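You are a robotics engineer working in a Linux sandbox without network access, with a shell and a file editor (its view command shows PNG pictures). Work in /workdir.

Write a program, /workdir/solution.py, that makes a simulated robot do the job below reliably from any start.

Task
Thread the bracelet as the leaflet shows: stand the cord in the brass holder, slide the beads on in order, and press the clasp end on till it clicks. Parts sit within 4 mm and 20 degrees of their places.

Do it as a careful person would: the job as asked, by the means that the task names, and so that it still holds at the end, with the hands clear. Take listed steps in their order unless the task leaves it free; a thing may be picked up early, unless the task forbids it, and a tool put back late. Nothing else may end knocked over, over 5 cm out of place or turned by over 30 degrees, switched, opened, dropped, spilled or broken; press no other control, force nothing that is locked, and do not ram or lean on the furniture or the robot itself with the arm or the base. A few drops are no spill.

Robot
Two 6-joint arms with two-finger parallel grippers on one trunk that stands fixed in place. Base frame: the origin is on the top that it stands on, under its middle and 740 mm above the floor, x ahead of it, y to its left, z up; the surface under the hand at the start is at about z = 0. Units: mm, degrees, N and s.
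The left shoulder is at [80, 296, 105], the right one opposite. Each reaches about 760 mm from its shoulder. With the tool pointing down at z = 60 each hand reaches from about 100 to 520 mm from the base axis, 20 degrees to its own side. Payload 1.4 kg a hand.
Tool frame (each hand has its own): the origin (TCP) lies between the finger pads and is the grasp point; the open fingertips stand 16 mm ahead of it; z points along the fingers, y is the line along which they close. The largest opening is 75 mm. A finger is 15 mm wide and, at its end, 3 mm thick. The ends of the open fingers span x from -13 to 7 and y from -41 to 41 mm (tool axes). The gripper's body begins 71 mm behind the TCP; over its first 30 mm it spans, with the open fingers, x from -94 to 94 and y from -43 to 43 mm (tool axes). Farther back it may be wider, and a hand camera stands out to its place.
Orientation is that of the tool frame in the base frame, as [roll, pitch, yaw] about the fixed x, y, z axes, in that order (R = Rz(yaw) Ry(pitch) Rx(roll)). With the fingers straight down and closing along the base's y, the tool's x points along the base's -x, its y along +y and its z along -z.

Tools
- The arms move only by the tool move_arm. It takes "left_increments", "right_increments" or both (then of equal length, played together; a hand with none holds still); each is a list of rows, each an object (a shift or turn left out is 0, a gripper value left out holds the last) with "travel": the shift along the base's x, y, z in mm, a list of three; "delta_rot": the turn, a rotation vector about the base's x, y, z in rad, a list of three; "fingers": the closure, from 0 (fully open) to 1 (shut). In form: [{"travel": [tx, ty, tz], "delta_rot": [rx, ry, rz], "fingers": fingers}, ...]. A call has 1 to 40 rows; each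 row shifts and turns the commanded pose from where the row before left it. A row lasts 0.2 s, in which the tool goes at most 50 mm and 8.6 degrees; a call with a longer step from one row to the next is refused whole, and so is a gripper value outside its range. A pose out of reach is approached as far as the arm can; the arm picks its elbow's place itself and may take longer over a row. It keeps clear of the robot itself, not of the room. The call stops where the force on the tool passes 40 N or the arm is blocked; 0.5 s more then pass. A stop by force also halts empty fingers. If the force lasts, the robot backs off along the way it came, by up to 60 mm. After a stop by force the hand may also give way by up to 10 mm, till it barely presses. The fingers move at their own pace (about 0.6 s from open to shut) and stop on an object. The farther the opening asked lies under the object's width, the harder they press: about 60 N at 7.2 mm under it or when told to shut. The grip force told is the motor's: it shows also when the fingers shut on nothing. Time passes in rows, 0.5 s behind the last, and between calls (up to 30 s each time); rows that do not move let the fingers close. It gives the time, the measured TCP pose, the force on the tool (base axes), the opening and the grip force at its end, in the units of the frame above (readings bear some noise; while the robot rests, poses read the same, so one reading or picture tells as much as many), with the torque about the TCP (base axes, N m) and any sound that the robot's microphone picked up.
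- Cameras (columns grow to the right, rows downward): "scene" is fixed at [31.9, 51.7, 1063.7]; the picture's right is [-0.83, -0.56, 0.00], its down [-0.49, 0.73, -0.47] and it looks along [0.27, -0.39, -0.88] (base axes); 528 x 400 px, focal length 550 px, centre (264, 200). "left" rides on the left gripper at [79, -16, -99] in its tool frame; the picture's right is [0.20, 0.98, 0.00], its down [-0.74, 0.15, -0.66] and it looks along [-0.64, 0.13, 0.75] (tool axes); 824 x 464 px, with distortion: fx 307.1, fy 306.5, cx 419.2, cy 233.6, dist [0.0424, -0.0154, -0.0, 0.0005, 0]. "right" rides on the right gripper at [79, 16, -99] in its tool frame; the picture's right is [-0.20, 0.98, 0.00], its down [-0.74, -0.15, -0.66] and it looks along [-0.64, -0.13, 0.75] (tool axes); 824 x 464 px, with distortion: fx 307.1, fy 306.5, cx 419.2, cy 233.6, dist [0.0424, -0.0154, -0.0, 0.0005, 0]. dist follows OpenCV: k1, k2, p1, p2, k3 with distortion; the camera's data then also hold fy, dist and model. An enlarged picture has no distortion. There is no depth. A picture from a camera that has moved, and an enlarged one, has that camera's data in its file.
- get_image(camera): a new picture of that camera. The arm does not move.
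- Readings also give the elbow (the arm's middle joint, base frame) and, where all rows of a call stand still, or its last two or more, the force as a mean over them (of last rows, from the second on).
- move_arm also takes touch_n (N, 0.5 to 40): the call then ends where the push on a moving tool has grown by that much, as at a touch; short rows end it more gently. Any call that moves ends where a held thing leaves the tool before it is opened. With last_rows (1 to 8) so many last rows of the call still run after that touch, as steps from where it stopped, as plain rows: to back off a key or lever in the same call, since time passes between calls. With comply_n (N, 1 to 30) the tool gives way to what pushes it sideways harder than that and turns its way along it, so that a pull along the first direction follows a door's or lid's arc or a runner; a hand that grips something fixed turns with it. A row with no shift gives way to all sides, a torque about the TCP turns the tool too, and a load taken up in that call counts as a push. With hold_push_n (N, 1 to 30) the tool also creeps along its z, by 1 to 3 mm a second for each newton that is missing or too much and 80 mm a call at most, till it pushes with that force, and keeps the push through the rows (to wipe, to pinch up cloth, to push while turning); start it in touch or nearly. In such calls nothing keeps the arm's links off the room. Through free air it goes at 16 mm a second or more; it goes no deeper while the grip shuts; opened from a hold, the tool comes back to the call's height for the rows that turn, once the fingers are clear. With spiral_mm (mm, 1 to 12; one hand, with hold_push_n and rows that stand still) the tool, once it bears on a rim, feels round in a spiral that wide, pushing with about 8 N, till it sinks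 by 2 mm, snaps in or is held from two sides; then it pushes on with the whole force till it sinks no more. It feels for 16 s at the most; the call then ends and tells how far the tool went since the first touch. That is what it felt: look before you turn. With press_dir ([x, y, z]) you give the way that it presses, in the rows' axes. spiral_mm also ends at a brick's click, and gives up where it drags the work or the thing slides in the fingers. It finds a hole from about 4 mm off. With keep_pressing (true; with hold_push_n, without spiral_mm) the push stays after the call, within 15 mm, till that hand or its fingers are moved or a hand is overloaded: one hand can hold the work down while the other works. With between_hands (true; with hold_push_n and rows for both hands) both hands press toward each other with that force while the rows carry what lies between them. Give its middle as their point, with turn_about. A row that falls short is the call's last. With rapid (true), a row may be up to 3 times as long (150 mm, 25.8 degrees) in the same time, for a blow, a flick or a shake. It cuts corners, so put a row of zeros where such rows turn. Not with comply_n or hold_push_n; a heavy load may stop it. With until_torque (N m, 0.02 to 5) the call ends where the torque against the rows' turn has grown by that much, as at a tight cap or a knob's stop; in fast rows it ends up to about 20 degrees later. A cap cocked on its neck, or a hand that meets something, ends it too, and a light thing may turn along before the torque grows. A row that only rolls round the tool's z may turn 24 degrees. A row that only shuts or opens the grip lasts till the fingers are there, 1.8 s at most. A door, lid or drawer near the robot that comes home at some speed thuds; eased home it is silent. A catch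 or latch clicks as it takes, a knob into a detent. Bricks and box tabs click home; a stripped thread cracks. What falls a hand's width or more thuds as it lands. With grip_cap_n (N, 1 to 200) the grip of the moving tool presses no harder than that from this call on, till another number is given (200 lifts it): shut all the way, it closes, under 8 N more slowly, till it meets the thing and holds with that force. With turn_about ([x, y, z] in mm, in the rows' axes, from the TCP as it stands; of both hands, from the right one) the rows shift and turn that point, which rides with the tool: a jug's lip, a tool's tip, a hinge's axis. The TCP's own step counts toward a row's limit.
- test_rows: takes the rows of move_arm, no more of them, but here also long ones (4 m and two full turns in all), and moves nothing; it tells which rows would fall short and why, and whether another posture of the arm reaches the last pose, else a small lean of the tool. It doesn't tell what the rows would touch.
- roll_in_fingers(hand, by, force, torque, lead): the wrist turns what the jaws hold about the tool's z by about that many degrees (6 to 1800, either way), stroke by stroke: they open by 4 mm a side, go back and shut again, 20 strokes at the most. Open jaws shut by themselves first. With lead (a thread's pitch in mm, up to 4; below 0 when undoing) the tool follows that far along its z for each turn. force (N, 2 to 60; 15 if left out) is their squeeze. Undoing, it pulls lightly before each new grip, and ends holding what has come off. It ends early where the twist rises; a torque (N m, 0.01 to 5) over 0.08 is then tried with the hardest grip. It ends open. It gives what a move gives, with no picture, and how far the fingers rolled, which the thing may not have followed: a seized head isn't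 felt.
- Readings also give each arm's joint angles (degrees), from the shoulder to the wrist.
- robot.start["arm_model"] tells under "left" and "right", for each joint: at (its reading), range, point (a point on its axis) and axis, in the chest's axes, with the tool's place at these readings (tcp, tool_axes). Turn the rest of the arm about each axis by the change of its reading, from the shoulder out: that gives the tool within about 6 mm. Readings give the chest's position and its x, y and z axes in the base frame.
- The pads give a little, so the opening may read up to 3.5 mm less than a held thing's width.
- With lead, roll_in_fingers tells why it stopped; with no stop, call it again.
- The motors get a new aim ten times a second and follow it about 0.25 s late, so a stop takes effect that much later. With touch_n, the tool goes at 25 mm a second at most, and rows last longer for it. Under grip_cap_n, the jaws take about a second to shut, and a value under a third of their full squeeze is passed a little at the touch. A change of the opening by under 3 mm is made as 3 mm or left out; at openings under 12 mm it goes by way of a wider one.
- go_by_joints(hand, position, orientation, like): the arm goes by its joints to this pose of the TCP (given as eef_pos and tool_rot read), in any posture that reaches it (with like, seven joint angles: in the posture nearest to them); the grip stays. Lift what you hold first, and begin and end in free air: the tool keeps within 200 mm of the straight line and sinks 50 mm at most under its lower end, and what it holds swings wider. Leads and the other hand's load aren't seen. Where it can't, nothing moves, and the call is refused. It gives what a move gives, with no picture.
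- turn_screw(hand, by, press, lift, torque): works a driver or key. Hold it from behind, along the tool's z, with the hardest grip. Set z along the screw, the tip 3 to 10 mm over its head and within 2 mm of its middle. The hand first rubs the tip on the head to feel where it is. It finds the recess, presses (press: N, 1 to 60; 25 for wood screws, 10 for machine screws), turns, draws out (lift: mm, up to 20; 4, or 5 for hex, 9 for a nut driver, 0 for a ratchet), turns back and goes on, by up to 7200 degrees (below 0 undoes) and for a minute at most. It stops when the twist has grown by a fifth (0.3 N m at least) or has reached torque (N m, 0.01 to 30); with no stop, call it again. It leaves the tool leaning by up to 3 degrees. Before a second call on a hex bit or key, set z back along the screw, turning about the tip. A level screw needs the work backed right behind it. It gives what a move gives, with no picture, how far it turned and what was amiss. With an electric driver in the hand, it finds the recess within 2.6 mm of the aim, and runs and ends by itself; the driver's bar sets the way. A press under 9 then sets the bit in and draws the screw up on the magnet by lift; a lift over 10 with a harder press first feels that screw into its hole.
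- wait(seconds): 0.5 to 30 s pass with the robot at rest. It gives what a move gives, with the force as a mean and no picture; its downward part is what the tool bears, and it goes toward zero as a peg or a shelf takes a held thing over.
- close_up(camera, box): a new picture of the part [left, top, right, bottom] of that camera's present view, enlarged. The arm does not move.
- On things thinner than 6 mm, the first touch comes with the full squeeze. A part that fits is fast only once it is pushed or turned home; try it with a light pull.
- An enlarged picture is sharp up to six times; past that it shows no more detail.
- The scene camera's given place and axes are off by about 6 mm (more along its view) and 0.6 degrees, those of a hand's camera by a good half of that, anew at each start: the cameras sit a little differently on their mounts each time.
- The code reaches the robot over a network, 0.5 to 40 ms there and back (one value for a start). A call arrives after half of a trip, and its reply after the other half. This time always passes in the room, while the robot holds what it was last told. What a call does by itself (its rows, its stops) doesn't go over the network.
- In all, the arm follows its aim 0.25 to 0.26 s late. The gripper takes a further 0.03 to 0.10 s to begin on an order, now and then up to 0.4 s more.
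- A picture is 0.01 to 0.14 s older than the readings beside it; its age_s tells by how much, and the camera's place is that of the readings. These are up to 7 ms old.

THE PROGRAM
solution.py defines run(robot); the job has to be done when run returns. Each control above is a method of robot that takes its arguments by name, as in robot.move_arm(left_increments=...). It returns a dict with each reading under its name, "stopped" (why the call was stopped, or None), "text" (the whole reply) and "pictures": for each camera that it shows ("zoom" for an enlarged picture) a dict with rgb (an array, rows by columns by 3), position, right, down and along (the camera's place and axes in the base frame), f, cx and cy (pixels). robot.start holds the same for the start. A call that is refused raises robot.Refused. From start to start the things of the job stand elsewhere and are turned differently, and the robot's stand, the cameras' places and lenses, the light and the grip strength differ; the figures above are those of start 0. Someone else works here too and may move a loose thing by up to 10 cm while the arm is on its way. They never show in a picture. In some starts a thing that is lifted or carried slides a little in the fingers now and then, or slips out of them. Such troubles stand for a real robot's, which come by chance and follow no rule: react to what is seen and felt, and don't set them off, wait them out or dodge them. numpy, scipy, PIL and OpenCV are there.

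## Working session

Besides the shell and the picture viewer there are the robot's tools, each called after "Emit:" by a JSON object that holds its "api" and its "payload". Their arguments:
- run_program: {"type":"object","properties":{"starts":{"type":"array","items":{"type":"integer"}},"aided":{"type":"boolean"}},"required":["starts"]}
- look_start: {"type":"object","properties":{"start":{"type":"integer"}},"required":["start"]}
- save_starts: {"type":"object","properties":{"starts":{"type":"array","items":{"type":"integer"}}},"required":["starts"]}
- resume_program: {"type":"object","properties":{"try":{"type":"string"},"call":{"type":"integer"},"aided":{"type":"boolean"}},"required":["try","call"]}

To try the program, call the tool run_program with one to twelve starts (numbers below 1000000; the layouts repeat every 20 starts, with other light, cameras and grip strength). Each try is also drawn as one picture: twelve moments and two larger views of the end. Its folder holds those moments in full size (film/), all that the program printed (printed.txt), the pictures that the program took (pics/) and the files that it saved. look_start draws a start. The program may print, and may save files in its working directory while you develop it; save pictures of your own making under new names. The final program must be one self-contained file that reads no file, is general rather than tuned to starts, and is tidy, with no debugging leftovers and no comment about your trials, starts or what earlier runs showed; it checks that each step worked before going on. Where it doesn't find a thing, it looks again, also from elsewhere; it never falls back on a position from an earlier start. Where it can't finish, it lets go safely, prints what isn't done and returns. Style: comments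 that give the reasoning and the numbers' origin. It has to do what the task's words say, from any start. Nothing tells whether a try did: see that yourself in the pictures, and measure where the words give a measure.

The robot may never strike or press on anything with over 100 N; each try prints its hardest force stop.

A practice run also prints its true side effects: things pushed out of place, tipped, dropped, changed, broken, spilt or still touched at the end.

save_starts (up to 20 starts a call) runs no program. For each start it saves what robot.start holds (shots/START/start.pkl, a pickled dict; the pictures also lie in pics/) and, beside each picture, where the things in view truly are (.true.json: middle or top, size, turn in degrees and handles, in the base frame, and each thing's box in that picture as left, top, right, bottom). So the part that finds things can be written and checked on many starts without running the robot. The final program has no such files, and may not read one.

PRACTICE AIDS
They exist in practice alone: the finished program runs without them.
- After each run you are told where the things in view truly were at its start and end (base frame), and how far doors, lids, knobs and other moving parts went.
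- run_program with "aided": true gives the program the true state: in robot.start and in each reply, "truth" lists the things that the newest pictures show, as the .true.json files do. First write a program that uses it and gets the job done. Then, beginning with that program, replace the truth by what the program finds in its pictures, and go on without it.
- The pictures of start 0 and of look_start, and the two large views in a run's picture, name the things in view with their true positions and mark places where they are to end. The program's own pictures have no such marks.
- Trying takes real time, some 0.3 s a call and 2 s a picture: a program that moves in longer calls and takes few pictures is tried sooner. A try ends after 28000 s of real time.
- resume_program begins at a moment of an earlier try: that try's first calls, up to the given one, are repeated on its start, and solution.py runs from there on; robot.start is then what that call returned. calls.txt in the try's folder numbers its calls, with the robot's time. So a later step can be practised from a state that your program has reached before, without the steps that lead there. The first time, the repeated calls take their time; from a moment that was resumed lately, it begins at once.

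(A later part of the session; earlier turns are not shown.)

```bash
cd /workdir && sed -n 900,1487p solution.py | head -c 29500
```

```text
            error = camera_error(tips)
            if error is not None:
                hand.mount = hand.mount.moved(error)
        return hand.mount is not hand.given_mount

    def read_layout(self, views):
        def best(shape, swing, apart, not_near=()):
            finds = distinct([find for view in views for find in flat_things(view, shape, swing)], apart)
            return [pose for _, pose in finds if all(np.linalg.norm(pose.p - other.p) > 75 for other in not_near)]

        self.trays = best(TRAY, 91, 100)[:2]
        if self.tip:
            return len(self.trays) == 2
        holders = best(HOLDER, 21, 60, self.trays)[:1]
        # Seen from afar, the holder's brass and a tray's corner both look much like the block.
        blocks = best(BLOCK, 49, 40, self.trays + holders)[:1]
        if holders:
            self.note_holder(holders[0])
        if blocks:
            self.block, self.hand.cord = blocks[0], blocks[0].p
        return len(self.trays) == 2 and holders and blocks

    def note_holder(self, holder):
        # The bench stands about square to the robot: up to 6 degrees of a skew are the wrist's error.
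        skew = bearing(holder.R[:, 1])
        self.holder, self.hand.bench = holder, Pose(holder.p, turn_z(skew - np.clip(skew, -6, 6) - 90))

    def level_on(self, view, shape, guess, reach, swing=8):
        """Finds a flat thing again and levels the frame, and the view, on it; returns its pose or None."""
        seen = locate(view, shape, guess, reach, swing)
        if seen is not None:
            seen = self.hand.level(seen)
            view.pose = self.hand.pose @ self.hand.mount
        return seen

    def level_near(self, view, point):
        """Levels on the tray at that point, if there is one. What was noted in it moves along
        with its new pose; returns that move."""
        for i in np.argsort([np.linalg.norm(tray.p - point) for tray in self.trays]):
            tray = self.trays[i]
            seen = self.level_on(view, TRAY, tray, 45) if np.linalg.norm(tray.p - point) < 130 else None
            if seen is not None:
                self.trays[i], move = seen, seen @ tray.inv()
                self.beads = [(merit, move @ pose if np.linalg.norm(pose.p - tray.p) < 95 else pose, kind)
                              for merit, pose, kind in self.beads]
                return move
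        return Pose()

    def ground(self, points, beads=()):
        """The height of what is known to be under each point: bench, tray, holder, block or bead."""
        things = [(tray, half, top) for tray in self.trays for half, top in (((78, 59), 14), ((71, 52), 4))]
        things += [(self.holder, (55, 35), 8), (self.holder, (20, 17), HOLDER_TOP), (self.block, (30, 30), 22)]
        things += [(Pose(pose.p, turn_z(bearing(pose.R[:, 0]))), (10, 8.5), 2 * pose.p[2]) for _, pose, _ in beads]
        heights = np.zeros(np.shape(points)[:-1])
        for thing, half, top in things:
            heights = np.where((abs(thing.inv()(points)[..., :2]) < half).all(-1), top, heights)
        return heights

    def kind_of(self, view, shape, pose):
        """The kind of bead that has this shape and the colour seen inside it, or None."""
        hue, saturation = view.colour(shape, pose, self.white)
        for kind, (its_shape, its_hue, (least, most)) in KINDS.items():
            if its_shape is shape and least <= saturation <= most and (
                    its_hue is None or abs((hue - its_hue + 180) % 360 - 180) < 11):
                return kind
        return None

    def beads_at(self, view, spot, reach, least=LEAST_MERIT, likely=RESTS[0]):
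        """The beads that rest within reach (mm) of a spot of felt or bench, as (merit, pose, kind)."""
        top, finds = view.overhead(spot + 7 * Z, reach + 25, 0.5), []
        for shape in dict.fromkeys(KINDS[kind][0] for kind in self.loose):
            has_top = shape is KINDS['clasp'][0]
            may_lie = any(KINDS[kind][0] is shape for kind in self.missed)
            for rest in RESTS[:3 + has_top if may_lie else 1]:
                middle, pointing = spot + abs(rest[2]) @ shape.half * Z, has_top and abs(rest[2, 2]) < 0.5
                poses = [Pose(middle, turn_z(yaw) @ rest) for yaw in range(0, 360 if pointing else 180, 15)]
                for score, guess in top.search(shape, poses, reach, textured=True)[:2]:
                    kind = score > 0.5 and self.kind_of(view, shape, guess)
                    # Ribs and studs may lead a wide fit astray, so a narrow one is tried too.
                    for reaches in [(6, 4, 3, 2), (3, 3, 2)] * bool(kind):
                        pose, share = view.match(shape, guess, (4, 4, 3), (1.5, 1.5, 10), 0.3, reaches=reaches)
                        scores = view.coarse(pose.p, 0.35).search(shape, [pose], 0, textured=True)
                        doubt = 0.1 * (abs(rest[2]) @ abs(likely[2]) < 0.5) + abs(pose.p[2] - middle[2]) / 100
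                        pose = Pose(pose.p, aligned(pose.R, Z))
                        finds += [(1.5 * score + 0.5 * share - doubt,
                                   capped_end_ahead(view, pose) if pointing else pose, kind) for score, _ in scores]
        return [find for find in distinct(finds, 12) if find[0] > least]

    def scan(self, point):
        """Looks over the 170 mm of bench round a point from above, and notes the beads there."""
        hand, point = self.hand, point * [1, 1, 0]
        azimuth, distance = bearing(point - hand.model.base), np.hypot(*(point - hand.model.base)[:2])

        def awkwardness(radius, lean, height):
            # The camera is 90 mm behind the fingers and 80 above them; its view is free of the
            # fingers about 22 degrees off the tool's axis. Lower down it sees less at once.
            off_axis = np.degrees(np.arctan2(distance - radius + 90, height + 80)) - lean
            return abs(off_axis - 22) + abs(radius + 30 - distance) / 10 + (170 - height) / 8

        hand.open(75)
        stands = itertools.product((150, 180, 220, 260), range(-10, 16, 5), (170, 140, 115))
        lookouts = (hand.lookout(azimuth, *stand) for stand in sorted(stands, key=lambda stand: awkwardness(*stand)))
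        if not any(hand.room(lookout) > 15 and hand.travel(lookout) for lookout in lookouts):
            return
        view = hand.look(point, 170)
        self.level_near(view, point)
        tiles = [point + (x, y, 3) for x, y in itertools.product(range(-72, 73, 36), repeat=2)]
        tiles = [tile for tile in tiles if view.shows(view.project(tile), -15 * view.scale(tile))]
        finds = [find for tile in tiles for find in self.beads_at(view, tile, 21)]
        # What is seen on the cord, or in line with it, is no loose bead.
        finds = [find for find in finds if find[1].p[2] < 25 and np.hypot(*(find[1].p - self.holder.p)[:2]) > 25]
        finds = [(merit - 0.2 * sum(np.linalg.norm(pose.p - place) < 15 for place in self.refuted), pose, kind)
                 for merit, pose, kind in finds]
        finds = [find for find in finds if find[0] > LEAST_MERIT]
        others = [bead for bead in self.beads if all(np.linalg.norm(bead[1].p - find[1].p) > 14 for find in finds)]
        self.beads = distinct(finds + others, 14)

    def look_round(self, kind, place):
        """A bead has gone missing at that place; wherever it is now, the fingers have to know."""
        self.last_seen[kind] = place
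        self.hand.lift_clear()
        self.scan(place)

    def find(self, kind):
        """A loose bead of that kind: a known one, else looked for round its last place, then all over."""
        def places():
            last = self.last_seen.get(kind)
            if last is not None:
                yield last
            yield from [tray.p for tray in self.trays]
            self.missed.add(kind)
            if last is not None:
                # Silver on the light bench stands out only from some angles, so the views overlap.
                yield from [last + polar(azimuth, 110) for azimuth in range(0, 360, 60)]
                yield from [last + polar(azimuth, 55) for azimuth in range(30, 360, 120)]
            self.survey()
            # A tray's corner may be behind a finger, or too near the arm's base to be seen with the rest.
            yield from [tray((x, y, 0)) for x, y in itertools.product((-45, 45), (-30, 30)) for tray in self.trays]
            for behind, right in itertools.product((-70, 60, -200), range(-280, 281, 140)):
                yield self.holder((right, behind, 0))
            yield from [self.hand.model.base + polar(azimuth, 130) for azimuth in range(-90, 91, 45)]

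        for place in itertools.chain([None], places()):
            if place is not None:
                self.scan(place)
            for bead in self.beads:
                if bead[2] == kind:
                    self.beads.remove(bead)
                    return bead[1]
        raise GiveUp(f'no loose {kind} bead was found')

    def in_hand(self, view, shape, held):
        """Where a bead sits in the tool's frame; the pads leave it free only to slide and pivot on them."""
        def past_finger(points):
            return points[:, 1] < shape.half[0] - 1.5

        view, fits = view.within(self.hand.pose), []
        across = unit(np.cross(Y, held.p - view.pose.p))
        guesses = [held.moved(slide * across, Y * np.radians(pivot))
                   for slide in np.arange(-7, 7.1, 0.7) for pivot in range(-30, 31, 10)]
        # The leaflet's printed lines may pass for an outline, but there is only blank paper inside them.
        coarse = view.coarse(held.p, 0.3)
        ranked = coarse.search(shape, guesses, 0.2, past_finger, textured=True)
        for _, guess in [(0, held)] + distinct(ranked, 1)[:3]:
            guess = Pose(guess.p * [1, 0, 1], guess.R)
            pose, share = view.match(shape, guess, (0.8, 0.3, 0.8), (0.7, 1.5, 0.7), 0.2, past_finger)
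            score = sum(score for score, _ in coarse.search(shape, [pose], 0, past_finger, textured=True))
            # Of two poses that fit about as well, that nearer to the last known one is likelier.
            change = np.linalg.norm(pose.p - held.p) / 40 + angle_between(pose.R, held.R) / 170
            fits.append(((share + score) / 2 - change, pose))
        return max(fits, key=lambda fit: fit[0])[1]

    # The cord

    def cord_lean(self):
        """As upright as the wrist allows on the whole way, for the camera to keep the foot in view."""
        for lean in range(15, 46, 2):
            way = cord_grip(self.block, lean).moved(24 * Z), cord_grip(self.holder, lean).moved(42 * Z)
            if all(self.hand.posture(pose, spare=4) is not None for pose in way):
                return lean
        raise GiveUp('the cord is out of reach')

    def take_cord(self):
        """Grips the cord by its narrow sides; returns the pose of its foot in the tool's frame."""
        hand = self.hand
        for _ in range(5):
            hand.open(45)
            if not hand.travel(cord_grip(self.block, self.cord_lean()).moved(10 * Z - 80 * self.block.R[:, 1])):
                raise GiveUp('there is no clear way to the cord')
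            for back, reach, swing in ((40, 60, 16), (0, 20, 16), (0, 10, 0)):
                view = hand.look(self.block.p + 15 * Z, 70 + 2 * reach)
                block = self.level_on(view, BLOCK, self.block, reach, swing)
                if block is None:
                    break
                self.block, hand.cord = block, block.p
                if swing:
                    lean = self.cord_lean()
                    hand.go(cord_grip(block, lean).moved(5 * Z - back * block.R[:, 1]))
            else:
                hand.creep(CORD_GRIP, cord_grip(block, lean)(CORD_GRIP), 1)
                hand.close(30)
                block = self.level_on(hand.look(block.p + 15 * Z, 80), BLOCK, block, 6, 0) or block
                if CORD_WIDTH - 2 < hand.width < CORD_WIDTH + 1:
                    hand.holding, hand.cord = hand.width, None
                    return hanging(hand.pose.inv()(block.p + BLOCK_FLOOR * Z))
                hand.open(45)
            hand.move(-60 * self.block.R[:, 1])
            self.survey()
        raise GiveUp('the cord could not be gripped')

    def stand_cord(self):
        for _ in range(3):
            # A cord that slips as it is drawn out drops back into its block.
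            with contextlib.suppress(Slipped):
                self.seat_cord(self.take_cord())
                return self.learn_tip()
        raise GiveUp('the cord keeps slipping from the fingers')

    def seat_cord(self, held):
        """Carries the gripped cord to the holder, steers its foot into the socket and presses it home."""
        hand = self.hand

        def above_socket(gap):
            return self.holder.moved((HOLDER_TOP + gap) * Z)

        def near_foot(points):
            return held.inv()(hand.pose.inv()(points))[:, 2] < 60

        # Out of the block's 16 mm socket; the arm can lift it higher only nearer to its base.
        hand.move(24 * Z, pace=8)
        hand.move(18 * Z + 25 * unit((hand.model.base - hand.pose.p) * [1, 1, 0]), pace=15)
        # Short of the socket the whole holder is in view.
        for back in (25 + upright_lean(held), 40 + upright_lean(held)):
            hand.go(above_socket(16).moved(-back * self.holder.R[:, 1]) @ held.inv(), pace=15)
            holder = self.level_on(hand.look(self.holder.p + 25 * Z, 140), HOLDER, self.holder, 50)
            if holder is not None:
                break
        else:
            raise GiveUp('the holder is not where it was seen')
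        self.note_holder(holder)
        aim, ahead, hand.heard = Aim(0.9, 0), holder.R[:, 1], ''
        for _ in range(14):
            hand.go(above_socket(15) @ held.inv(), pace=10)
            for gap in (7, 0.5):
                view = hand.look(self.holder.p + 35 * Z, 75)
                self.holder = self.level_on(view, HOLDER, self.holder, 12, 0) or self.holder
                foot = view.coarse(self.holder.p, 0.4).search(CORD, [hand.pose @ held], 15, near_foot)[0][1]
                held = hanging(hand.pose.inv()(view.match(CORD, foot, 0.5, 1, 0.2, near_foot)[0].p))
                hand.creep(held.p, above_socket(gap).p + aim.best() * ahead, 0.4 + gap / 20)
            offset = (hand.pose(held.p) - self.holder.p) @ ahead
            hand.lower(hand.pose(held.p)[2] - HOLDER_FLOOR - 1)
            if hand.pose(held.p)[2] < HOLDER_FLOOR + 6:
                break
            aim.learn(offset, False)
            hand.move(8 * Z)
        else:
            raise GiveUp('the cord would not go into the holder')
        snapped = self.press(CORD_GRIP, CORD_WIDTH)
        hand.cord = self.holder.p
        hand.move(-80 * ahead)
        if not snapped:
            raise GiveUp('the foot of the cord did not snap into the holder')

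    def press(self, point, width):
        """Presses what stands between the fingers, width mm wide, straight down, ever harder, and lets go.

        Returns whether it was heard to snap home. It does so only if it is square to its seat;
        if not, it settles while it is let go, and is gripped and pressed anew."""
        hand, start = self.hand, self.hand.pose
        for _ in range(4):
            hand.close(60)
            gripped = width - 3.5 < hand.width < width + 1
            snapped = gripped and hand.push(point, np.arange(3, 40, 2.5), lambda: re.search('snap|click', hand.heard))
            hand.open(36)
            if snapped or not gripped:
                return bool(snapped)
            hand.go(start.moved(6 * Z))
            hand.creep(point, start(point), 1)
        return False

    def learn_tip(self):
        """From behind the cord's tip, in the posture for threading, levels on the holder."""
        hand = self.hand
        self.tip = self.holder.moved((HOLDER_FLOOR + CORD_LENGTH) * Z)
        R = axes_for(bearing(self.holder.R[:, 1]), LEAN)
        if not hand.travel(Pose(self.tip.p - 75 * self.holder.R[:, 1] + 10 * Z, R)):
            raise GiveUp('the tip of the cord is out of reach')
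        holder = self.level_on(hand.look(self.holder.p + 15 * Z, 110), HOLDER, self.holder, 30)
        if holder is None:
            raise GiveUp('the holder is not seen from above')
        self.holder, self.tip = holder, holder.moved((HOLDER_FLOOR + CORD_LENGTH) * Z)
        self.high_frame, self.station = (hand.tilt, hand.rise), hand.pose
        if not self.see_tip(hand.look(self.tip.p - 8 * Z, 50), 12, 25):
            raise GiveUp('the cord does not stand in the holder')

    def see_tip(self, view, reach, length):
        """Measures the cord's tip by its top length (mm); returns whether it was seen."""
        def keep(points):
            return points[:, 2] > self.tip.p[2] - length

        for score, pose in view.coarse(self.tip.p, 0.4).search(TIP, [self.tip], reach, keep):
            pose, share = view.match(TIP, pose, 4, 1, 0.2, keep)
            if score + share > 1.1:
                # Across the picture each look is exact; along the ray it is averaged with earlier ones.
                self.tip_looks = min(self.tip_looks + 1, 5)
                ray = unit(pose.p - view.pose.p)
                place = pose.p - ray * ((pose.p - self.tip.p) @ ray) * (1 - 1 / self.tip_looks)
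                self.tip = Pose(place, self.tip.R)
                return True
        return False

    # The beads

    def grips(self, kind, bead):
        """The tool's poses that could take a bead, best first.

        Best is the grip for threading. Near the wall, the arm's own base or another bead, or for
        one that has fallen over, there are only makeshift ones, and it has to be set down again."""
        ways = []
        for across, askew, lean in itertools.product([*bead.R.T[:2], *-bead.R.T[:2]], (0, 15, -15),
                                                     (LEAN, 15, 3, -10, -25, *LEANS)):
            if abs(across[2]) < 0.5:
                grip = bead_grip(kind, bead, bearing(across) + 90 + askew, lean)
                held, room = pinched(kind, grip.inv() @ bead), self.hand.room(grip, grip.moved(50 * Z))
                left_tilted = abs(upright_lean(held) - np.clip(upright_lean(held), *LEANS))
                twist = abs((bearing(grip.R[:, 1]) - bearing(bead.p - self.hand.model.base) + 90) % 360 - 180)
                fingers = grip(finger_ends(opening_for(kind, held)))
                crowded = np.mean(self.ground(fingers, self.beads) > np.maximum(fingers[:, 2], bead.p[2]))
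                cost = (10 * (not fit_for_threading(held)) + 4 * (askew != 0) + abs(lean - LEAN) / 15
                        + twist / 30 + left_tilted / 2 + 2 * max(0, 22 - room) + 200 * crowded)
                ways += [(cost, grip)] * int(room > 3)
        return [grip for _, grip in sorted(ways, key=lambda way: way[0])]

    def over(self, grip):
        """The pose 50 mm over a grip; and the grip itself with 3 mm to spare, which has to be in reach too."""
        inward = unit((self.hand.model.base - grip.p) * [1, 1, 0])
        return grip.moved(50 * Z), [grip.moved(3 * inward - Z)]

    def see_again(self, kind, bead, reach):
        """A close look for a bead within reach (mm) of where it was seen; its pose or None."""
        view, spot = self.hand.look(bead.p, 20 + 2 * reach), bead.p - extent(kind, bead.R, Z) / 2 * Z
        # Its depth may be some mm off, but it rests on the bench or on felt.
        spot[2] = np.clip(spot[2], -4, 12)
        # Known to be there, it may be fainter than a new find.
        finds = [find for rise in (0, -4, 4) for find in self.beads_at(view, spot + rise * Z, reach, 1.3, bead.R)]
        for _, pose, seen in distinct(finds, 12):
            if seen == kind:
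                # Which way a fallen clasp end points was told better from straight above.
                turns = [named_like(kind, R, bead.R) for R in (pose.R, turn_z(180) @ pose.R)]
                return Pose(pose.p, min(turns, key=lambda R: angle_between(R, bead.R)))
        return None

    def pick(self, kind):
        """Takes up a bead of that kind; returns its pose in the tool's frame."""
        hand, bead = self.hand, self.find(kind)
        failed, hidden, replanned = [], False, False
        for _ in range(12):
            grips = self.grips(kind, bead)
            grips.sort(key=lambda grip: sum(angle_between(grip.R, R) < 23 for R in failed))
            grip = next((grip for grip in grips if hand.travel(*self.over(grip))), None)
            if grip is None:
                raise GiveUp(f'the {kind} bead is out of reach')
            held = grip.inv() @ bead
            opening = opening_for(kind, held)
            hand.open(opening)
            expected = self.level_near(hand.look(), bead.p) @ bead
            bead = self.see_again(kind, expected, 25)
            if bead is None:
                self.refuted.append(expected.p)
                self.look_round(kind, expected.p)
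                bead, failed, hidden, replanned = self.find(kind), [], False, False
                continue
            # If it was moved, another grip may suit it better. But each posture reads up to 15 mm
            # differently too, so that is taken as a reason only once.
            if not replanned and (angle_between(bead.R, expected.R) > 15 or np.linalg.norm(bead.p - expected.p) > 12):
                replanned = True
                continue
            if hand.route(*self.over(bead @ held.inv())) is None:
                failed.append(grip.R)
                continue
            hand.go(bead.moved(14 * Z) @ held.inv(), pace=12)
            for reach in (8, 5):
                seen = self.see_again(kind, bead, reach)
                if seen is not None and angle_between(seen.R, bead.R) < 15:
                    bead = seen
                elif not hidden:
                    # It has been moved; or, if the next look from above still shows it, a wall or
                    # a neighbour hides it from close by, and that look has to do.
                    hidden = True
                    break
                if not hand.creep(held.p, bead.p, 1):
                    failed.append(grip.R)
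                    break
            else:
                hand.close(18)
                # The pads give by about 1 mm. The width also tells on which side a fallen bead lies.
                for quarter in (0, 90):
                    held = pinched(kind, hand.pose.inv() @ bead @ Pose(R=turn_z(quarter)))
                    if abs(extent(kind, held.R, Y) - 1 - hand.width) < 2:
                        hand.holding, self.load = hand.width, (kind, held)
                        hand.move(55 * Z, pace=15)
                        return held
                hand.open(opening)
                failed.append(grip.R)
            hand.lift_clear()
        raise GiveUp(f'the {kind} bead could not be gripped')

    def free_places(self):
        """Bare places on the bench, nearest first, at an easy distance from the arm's base."""
        patch = np.array(list(itertools.product(range(-30, 31, 6), range(-30, 31, 6), [0])))
        places = [self.holder((right, behind, 0)) for right in range(-220, 301, 20) for behind in range(-200, 81, 20)]
        places = [place for place in places if 235 < np.linalg.norm(place - self.hand.model.base) < 440
                  and not self.ground(place + patch, self.beads).any()]
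        return sorted(places, key=lambda place: np.linalg.norm(place - self.hand.pose.p))

    def set_down(self, kind, held):
        """Stands the held bead on the bench, where it can then be taken in the grip for threading.

        One that had fallen over is left with a tilt of some 17 degrees, from which it rights itself."""
        hand = self.hand
        short = turn(Y * np.radians(upright_lean(held) - np.clip(upright_lean(held), *LEANS)))
        for place, twist in itertools.product(self.free_places(), (0, -35, 35, -60, 60)):
            heading = bearing(place - hand.model.base) + twist
            bead = Pose(place + KINDS[kind][0].half[2] * Z, turn_z(heading - 90))
            if hand.room(bead_grip(kind, bead, heading, LEAN)) < 28:
                continue
            for flip in (0, 180):
                R = bead.R @ turn_z(flip) @ held.R.T @ short
                tool = Pose(bead.p - R @ held.p, R)
                if hand.room(tool.moved(8 * Z)) > 18 and hand.travel(*self.over(tool)):
                    self.level_near(hand.look(), place)
                    hand.go(tool.moved(16 * Z), pace=12)
                    hand.lower(35)
                    self.beads.insert(0, (2, Pose(hand.pose(held.p), bead.R), kind))
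                    hand.open(hand.width + 12)
                    hand.move(55 * Z)
                    return
        raise GiveUp(f'there is no room to set the {kind} bead down')

    def to_station(self):
        """Goes behind the cord's tip, and takes up the frame that was levelled there.

        The bead stays low for as long as it can, so that it does not bounce far if it is lost."""
        self.hand.tilt, self.hand.rise = self.high_frame
        self.hand.travel(self.station.moved(-15 * self.tip.R[:, 1] - 135 * Z))
        if not self.hand.travel(self.station):
            raise GiveUp('there is no clear way to the tip of the cord')

    def onto_cord(self, kind, held):
        """Brings the held bead over the tip and down onto it; False if it has to be gripped anew."""
        hand, shape = self.hand, KINDS[kind][0]
        ahead = self.tip.R[:, 1]

        def above_tip(gap):
            return self.tip.moved((gap + shape.half[2]) * Z) @ held.inv()

        self.to_station()
        hand.heard = ''
        for _ in range(6):
            hand.go(above_tip(15))
            for gap, next_gap in ((15, 7), (7, 0.5)):
                view = hand.look(self.tip.p + (gap / 2 + shape.half[2] - 7) * Z, gap + 2 * shape.half[2] + 20)
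                held = self.in_hand(view, shape, held)
                self.load = kind, held
                if not (fit_for_threading(held) and self.see_tip(view, 10, 14)):
                    break
                mouth = held(-shape.half[2] * Z)
                hand.creep(mouth, self.tip.p + next_gap * Z + self.aim.best() * ahead, 0.5 + next_gap / 20)
            else:
                offset = (hand.pose(mouth) - self.tip.p) @ ahead
                hand.lower(hand.pose(mouth)[2] - self.tip.p[2] + 8)
                on = hand.pose(mouth)[2] < self.tip.p[2] - 4
                self.aim.learn(offset, on)
                if on:
                    return True
            hand.move(8 * Z)
            if not fit_for_threading(held):
                break
        hand.move(-45 * ahead)
        return False

    def back_off(self):
        """Opens the fingers and draws them back from round the cord."""
        self.hand.open(50)
        self.hand.move(-50 * self.tip.R[:, 1])
        self.hand.go(self.station)

    def see_shaft(self, view):
        """Finds the cord sideways, 17 to 57 mm under the tip, where it stays bare to the end.
        Returns how far off it is; the wrist's play alone may account for 7 mm."""
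        offsets = np.arange(-25, 25.1, 0.5)[:, None] * self.tip.R[:, 0]
        band = view.project(self.tip.p - np.arange(17, 58, 4)[:, None, None] * Z + offsets)
        brown = gaussian_filter1d(np.median(view.woody().sample(band)[..., 0], 0), 7) / 250
        # The leaflet behind it has a brown panel too, but no two upright edges 10 mm (20 steps) apart.
        slope = np.linalg.norm(gaussian_filter1d(np.log(view.sample(band) + 10), 1.5, axis=1, order=1), axis=2)
        edge = np.median(slope / (slope + 0.03), 0)
        return offsets[10 + np.argmax(brown[10:-10] + 0.5 * np.minimum(edge[:-20], edge[20:]))]

    def bare_down_to(self):
        """Seen from the station: the height down to which the shaft is bare."""
        view = self.hand.look((self.holder.p + self.tip.p) / 2 + 20 * Z, 220)
        heights = np.arange(self.tip.p[2] - 4, HOLDER_TOP, -0.5)
        up = (self.tip.p + self.see_shaft(view) - self.holder.p) / self.tip.p[2]
        face = self.holder.p + heights[:, None] * up - 2.9 * self.tip.R[:, 1]
        colours = np.log(view.sample(view.project(face)[None])[0] + 10)
        shaft = np.median(colours[abs(heights - 172) < 20], 0)
        covered = gaussian_filter1d(np.linalg.norm(colours - shaft, axis=1), 2) > 0.45
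        return heights[covered.argmax()]

    def is_on(self, kind):
        if kind == 'clasp':
            return self.bare_down_to() > self.tip.p[2] - 8
        return self.bare_down_to() > self.stack + KINDS[kind][0].half[2]

    def thread(self, kind):
        """Slides a bead of that kind onto the cord; one that is lost on the way is sought and taken again."""
        hand = self.hand
        for _ in range(10):
            try:
                held = self.pick(kind)
                if not (fit_for_threading(held) and self.onto_cord(kind, held)):
                    self.set_down(*self.load)
                    continue
                # The clasp end stays on the tip; a bead is led down a little, and slides on by itself.
                hand.lower(0 if kind == 'clasp' else 25)
            except Slipped:
                pass
            place = hand.pose.p
            if np.linalg.norm(place - self.tip.p) < 60:
                self.back_off()
                if self.is_on(kind):
                    self.stack += 2 * KINDS[kind][0].half[2]
                    self.loose.remov
```

```bash
cd /workdir && tail -90 solution.py; cp solution.py my/final_v1.py
```

```text
    def bare_down_to(self):
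        """Seen from the station: the height down to which the shaft is bare."""
        view = self.hand.look((self.holder.p + self.tip.p) / 2 + 20 * Z, 220)
        heights = np.arange(self.tip.p[2] - 4, HOLDER_TOP, -0.5)
        up = (self.tip.p + self.see_shaft(view) - self.holder.p) / self.tip.p[2]
        face = self.holder.p + heights[:, None] * up - 2.9 * self.tip.R[:, 1]
        colours = np.log(view.sample(view.project(face)[None])[0] + 10)
        shaft = np.median(colours[abs(heights - 172) < 20], 0)
        covered = gaussian_filter1d(np.linalg.norm(colours - shaft, axis=1), 2) > 0.45
        return heights[covered.argmax()]

    def is_on(self, kind):
        if kind == 'clasp':
            return self.bare_down_to() > self.tip.p[2] - 8
        return self.bare_down_to() > self.stack + KINDS[kind][0].half[2]

    def thread(self, kind):
        """Slides a bead of that kind onto the cord; one that is lost on the way is sought and taken again."""
        hand = self.hand
        for _ in range(10):
            try:
                held = self.pick(kind)
                if not (fit_for_threading(held) and self.onto_cord(kind, held)):
                    self.set_down(*self.load)
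                    continue
                # The clasp end stays on the tip; a bead is led down a little, and slides on by itself.
                hand.lower(0 if kind == 'clasp' else 25)
            except Slipped:
                pass
            place = hand.pose.p
            if np.linalg.norm(place - self.tip.p) < 60:
                self.back_off()
                if self.is_on(kind):
                    self.stack += 2 * KINDS[kind][0].half[2]
                    self.loose.remove(kind)
                    return
            self.missed.add(kind)
            self.look_round(kind, place)
        raise GiveUp(f'the {kind} bead could not be threaded')

    def close_clasp(self):
        """Grips the clasp end, which has settled on the tip with its middle level with it, and presses it home."""
        hand = self.hand
        for _ in range(3):
            grip = bead_grip('clasp', self.tip, bearing(self.tip.R[:, 1]), LEAN)
            middle = grip.inv()(self.tip.p)
            hand.go(grip.moved(8 * Z), pace=12)
            centred = hand.creep(middle, self.tip.p + self.see_shaft(hand.look(self.tip.p - 30 * Z, 80)), 1)
            snapped = centred and self.press(middle, 2 * KINDS['clasp'][0].half[0])
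            self.back_off()
            if not self.is_on('clasp'):
                self.loose.append('clasp')
                self.missed.add('clasp')
                self.look_round('clasp', self.tip.p)
                self.thread('clasp')
            elif snapped:
                return
        raise GiveUp('the clasp end did not click on')

    def withdraw(self):
        """Sets down whatever is still held, and draws the hand back from the work."""
        hand = self.hand
        if hand.holding and self.load:
            with contextlib.suppress(GiveUp):
                self.set_down(*self.load)
        if hand.holding:
            # The cord, which stands on its own foot, or a bead that has no better place.
            hand.lower(hand.pose.p[2])
            hand.open(hand.width + 20)
            hand.move(55 * Z if self.load else 80 * unit(hand.pose.R[:, 0] * [1, 1, 0]))
        hand.lift_clear()
        hand.travel(hand.lookout(hand.joints[0]))


def run(robot):
    job = Job(robot)
    steps = [('find the parts', job.take_stock), ('stand the cord in the holder', job.stand_cord)]
    steps += [(f'put on the {kind}', lambda kind=kind: job.thread(kind)) for kind in ORDER]
    steps += [('press the clasp end home', job.close_clasp)]
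    try:
        while steps:
            steps[0][1]()
            steps.pop(0)
        print('The bracelet is threaded and its clasp end has clicked.')
    except Exception as reason:  # whatever it was, the hand must still let go and draw back
        print(f'Stopped: {reason}. Not done:', '; '.join(name for name, _ in steps))
    try:
        job.withdraw()
    except Exception as reason:
        print(f'The hand is not drawn back: {reason}.')
```

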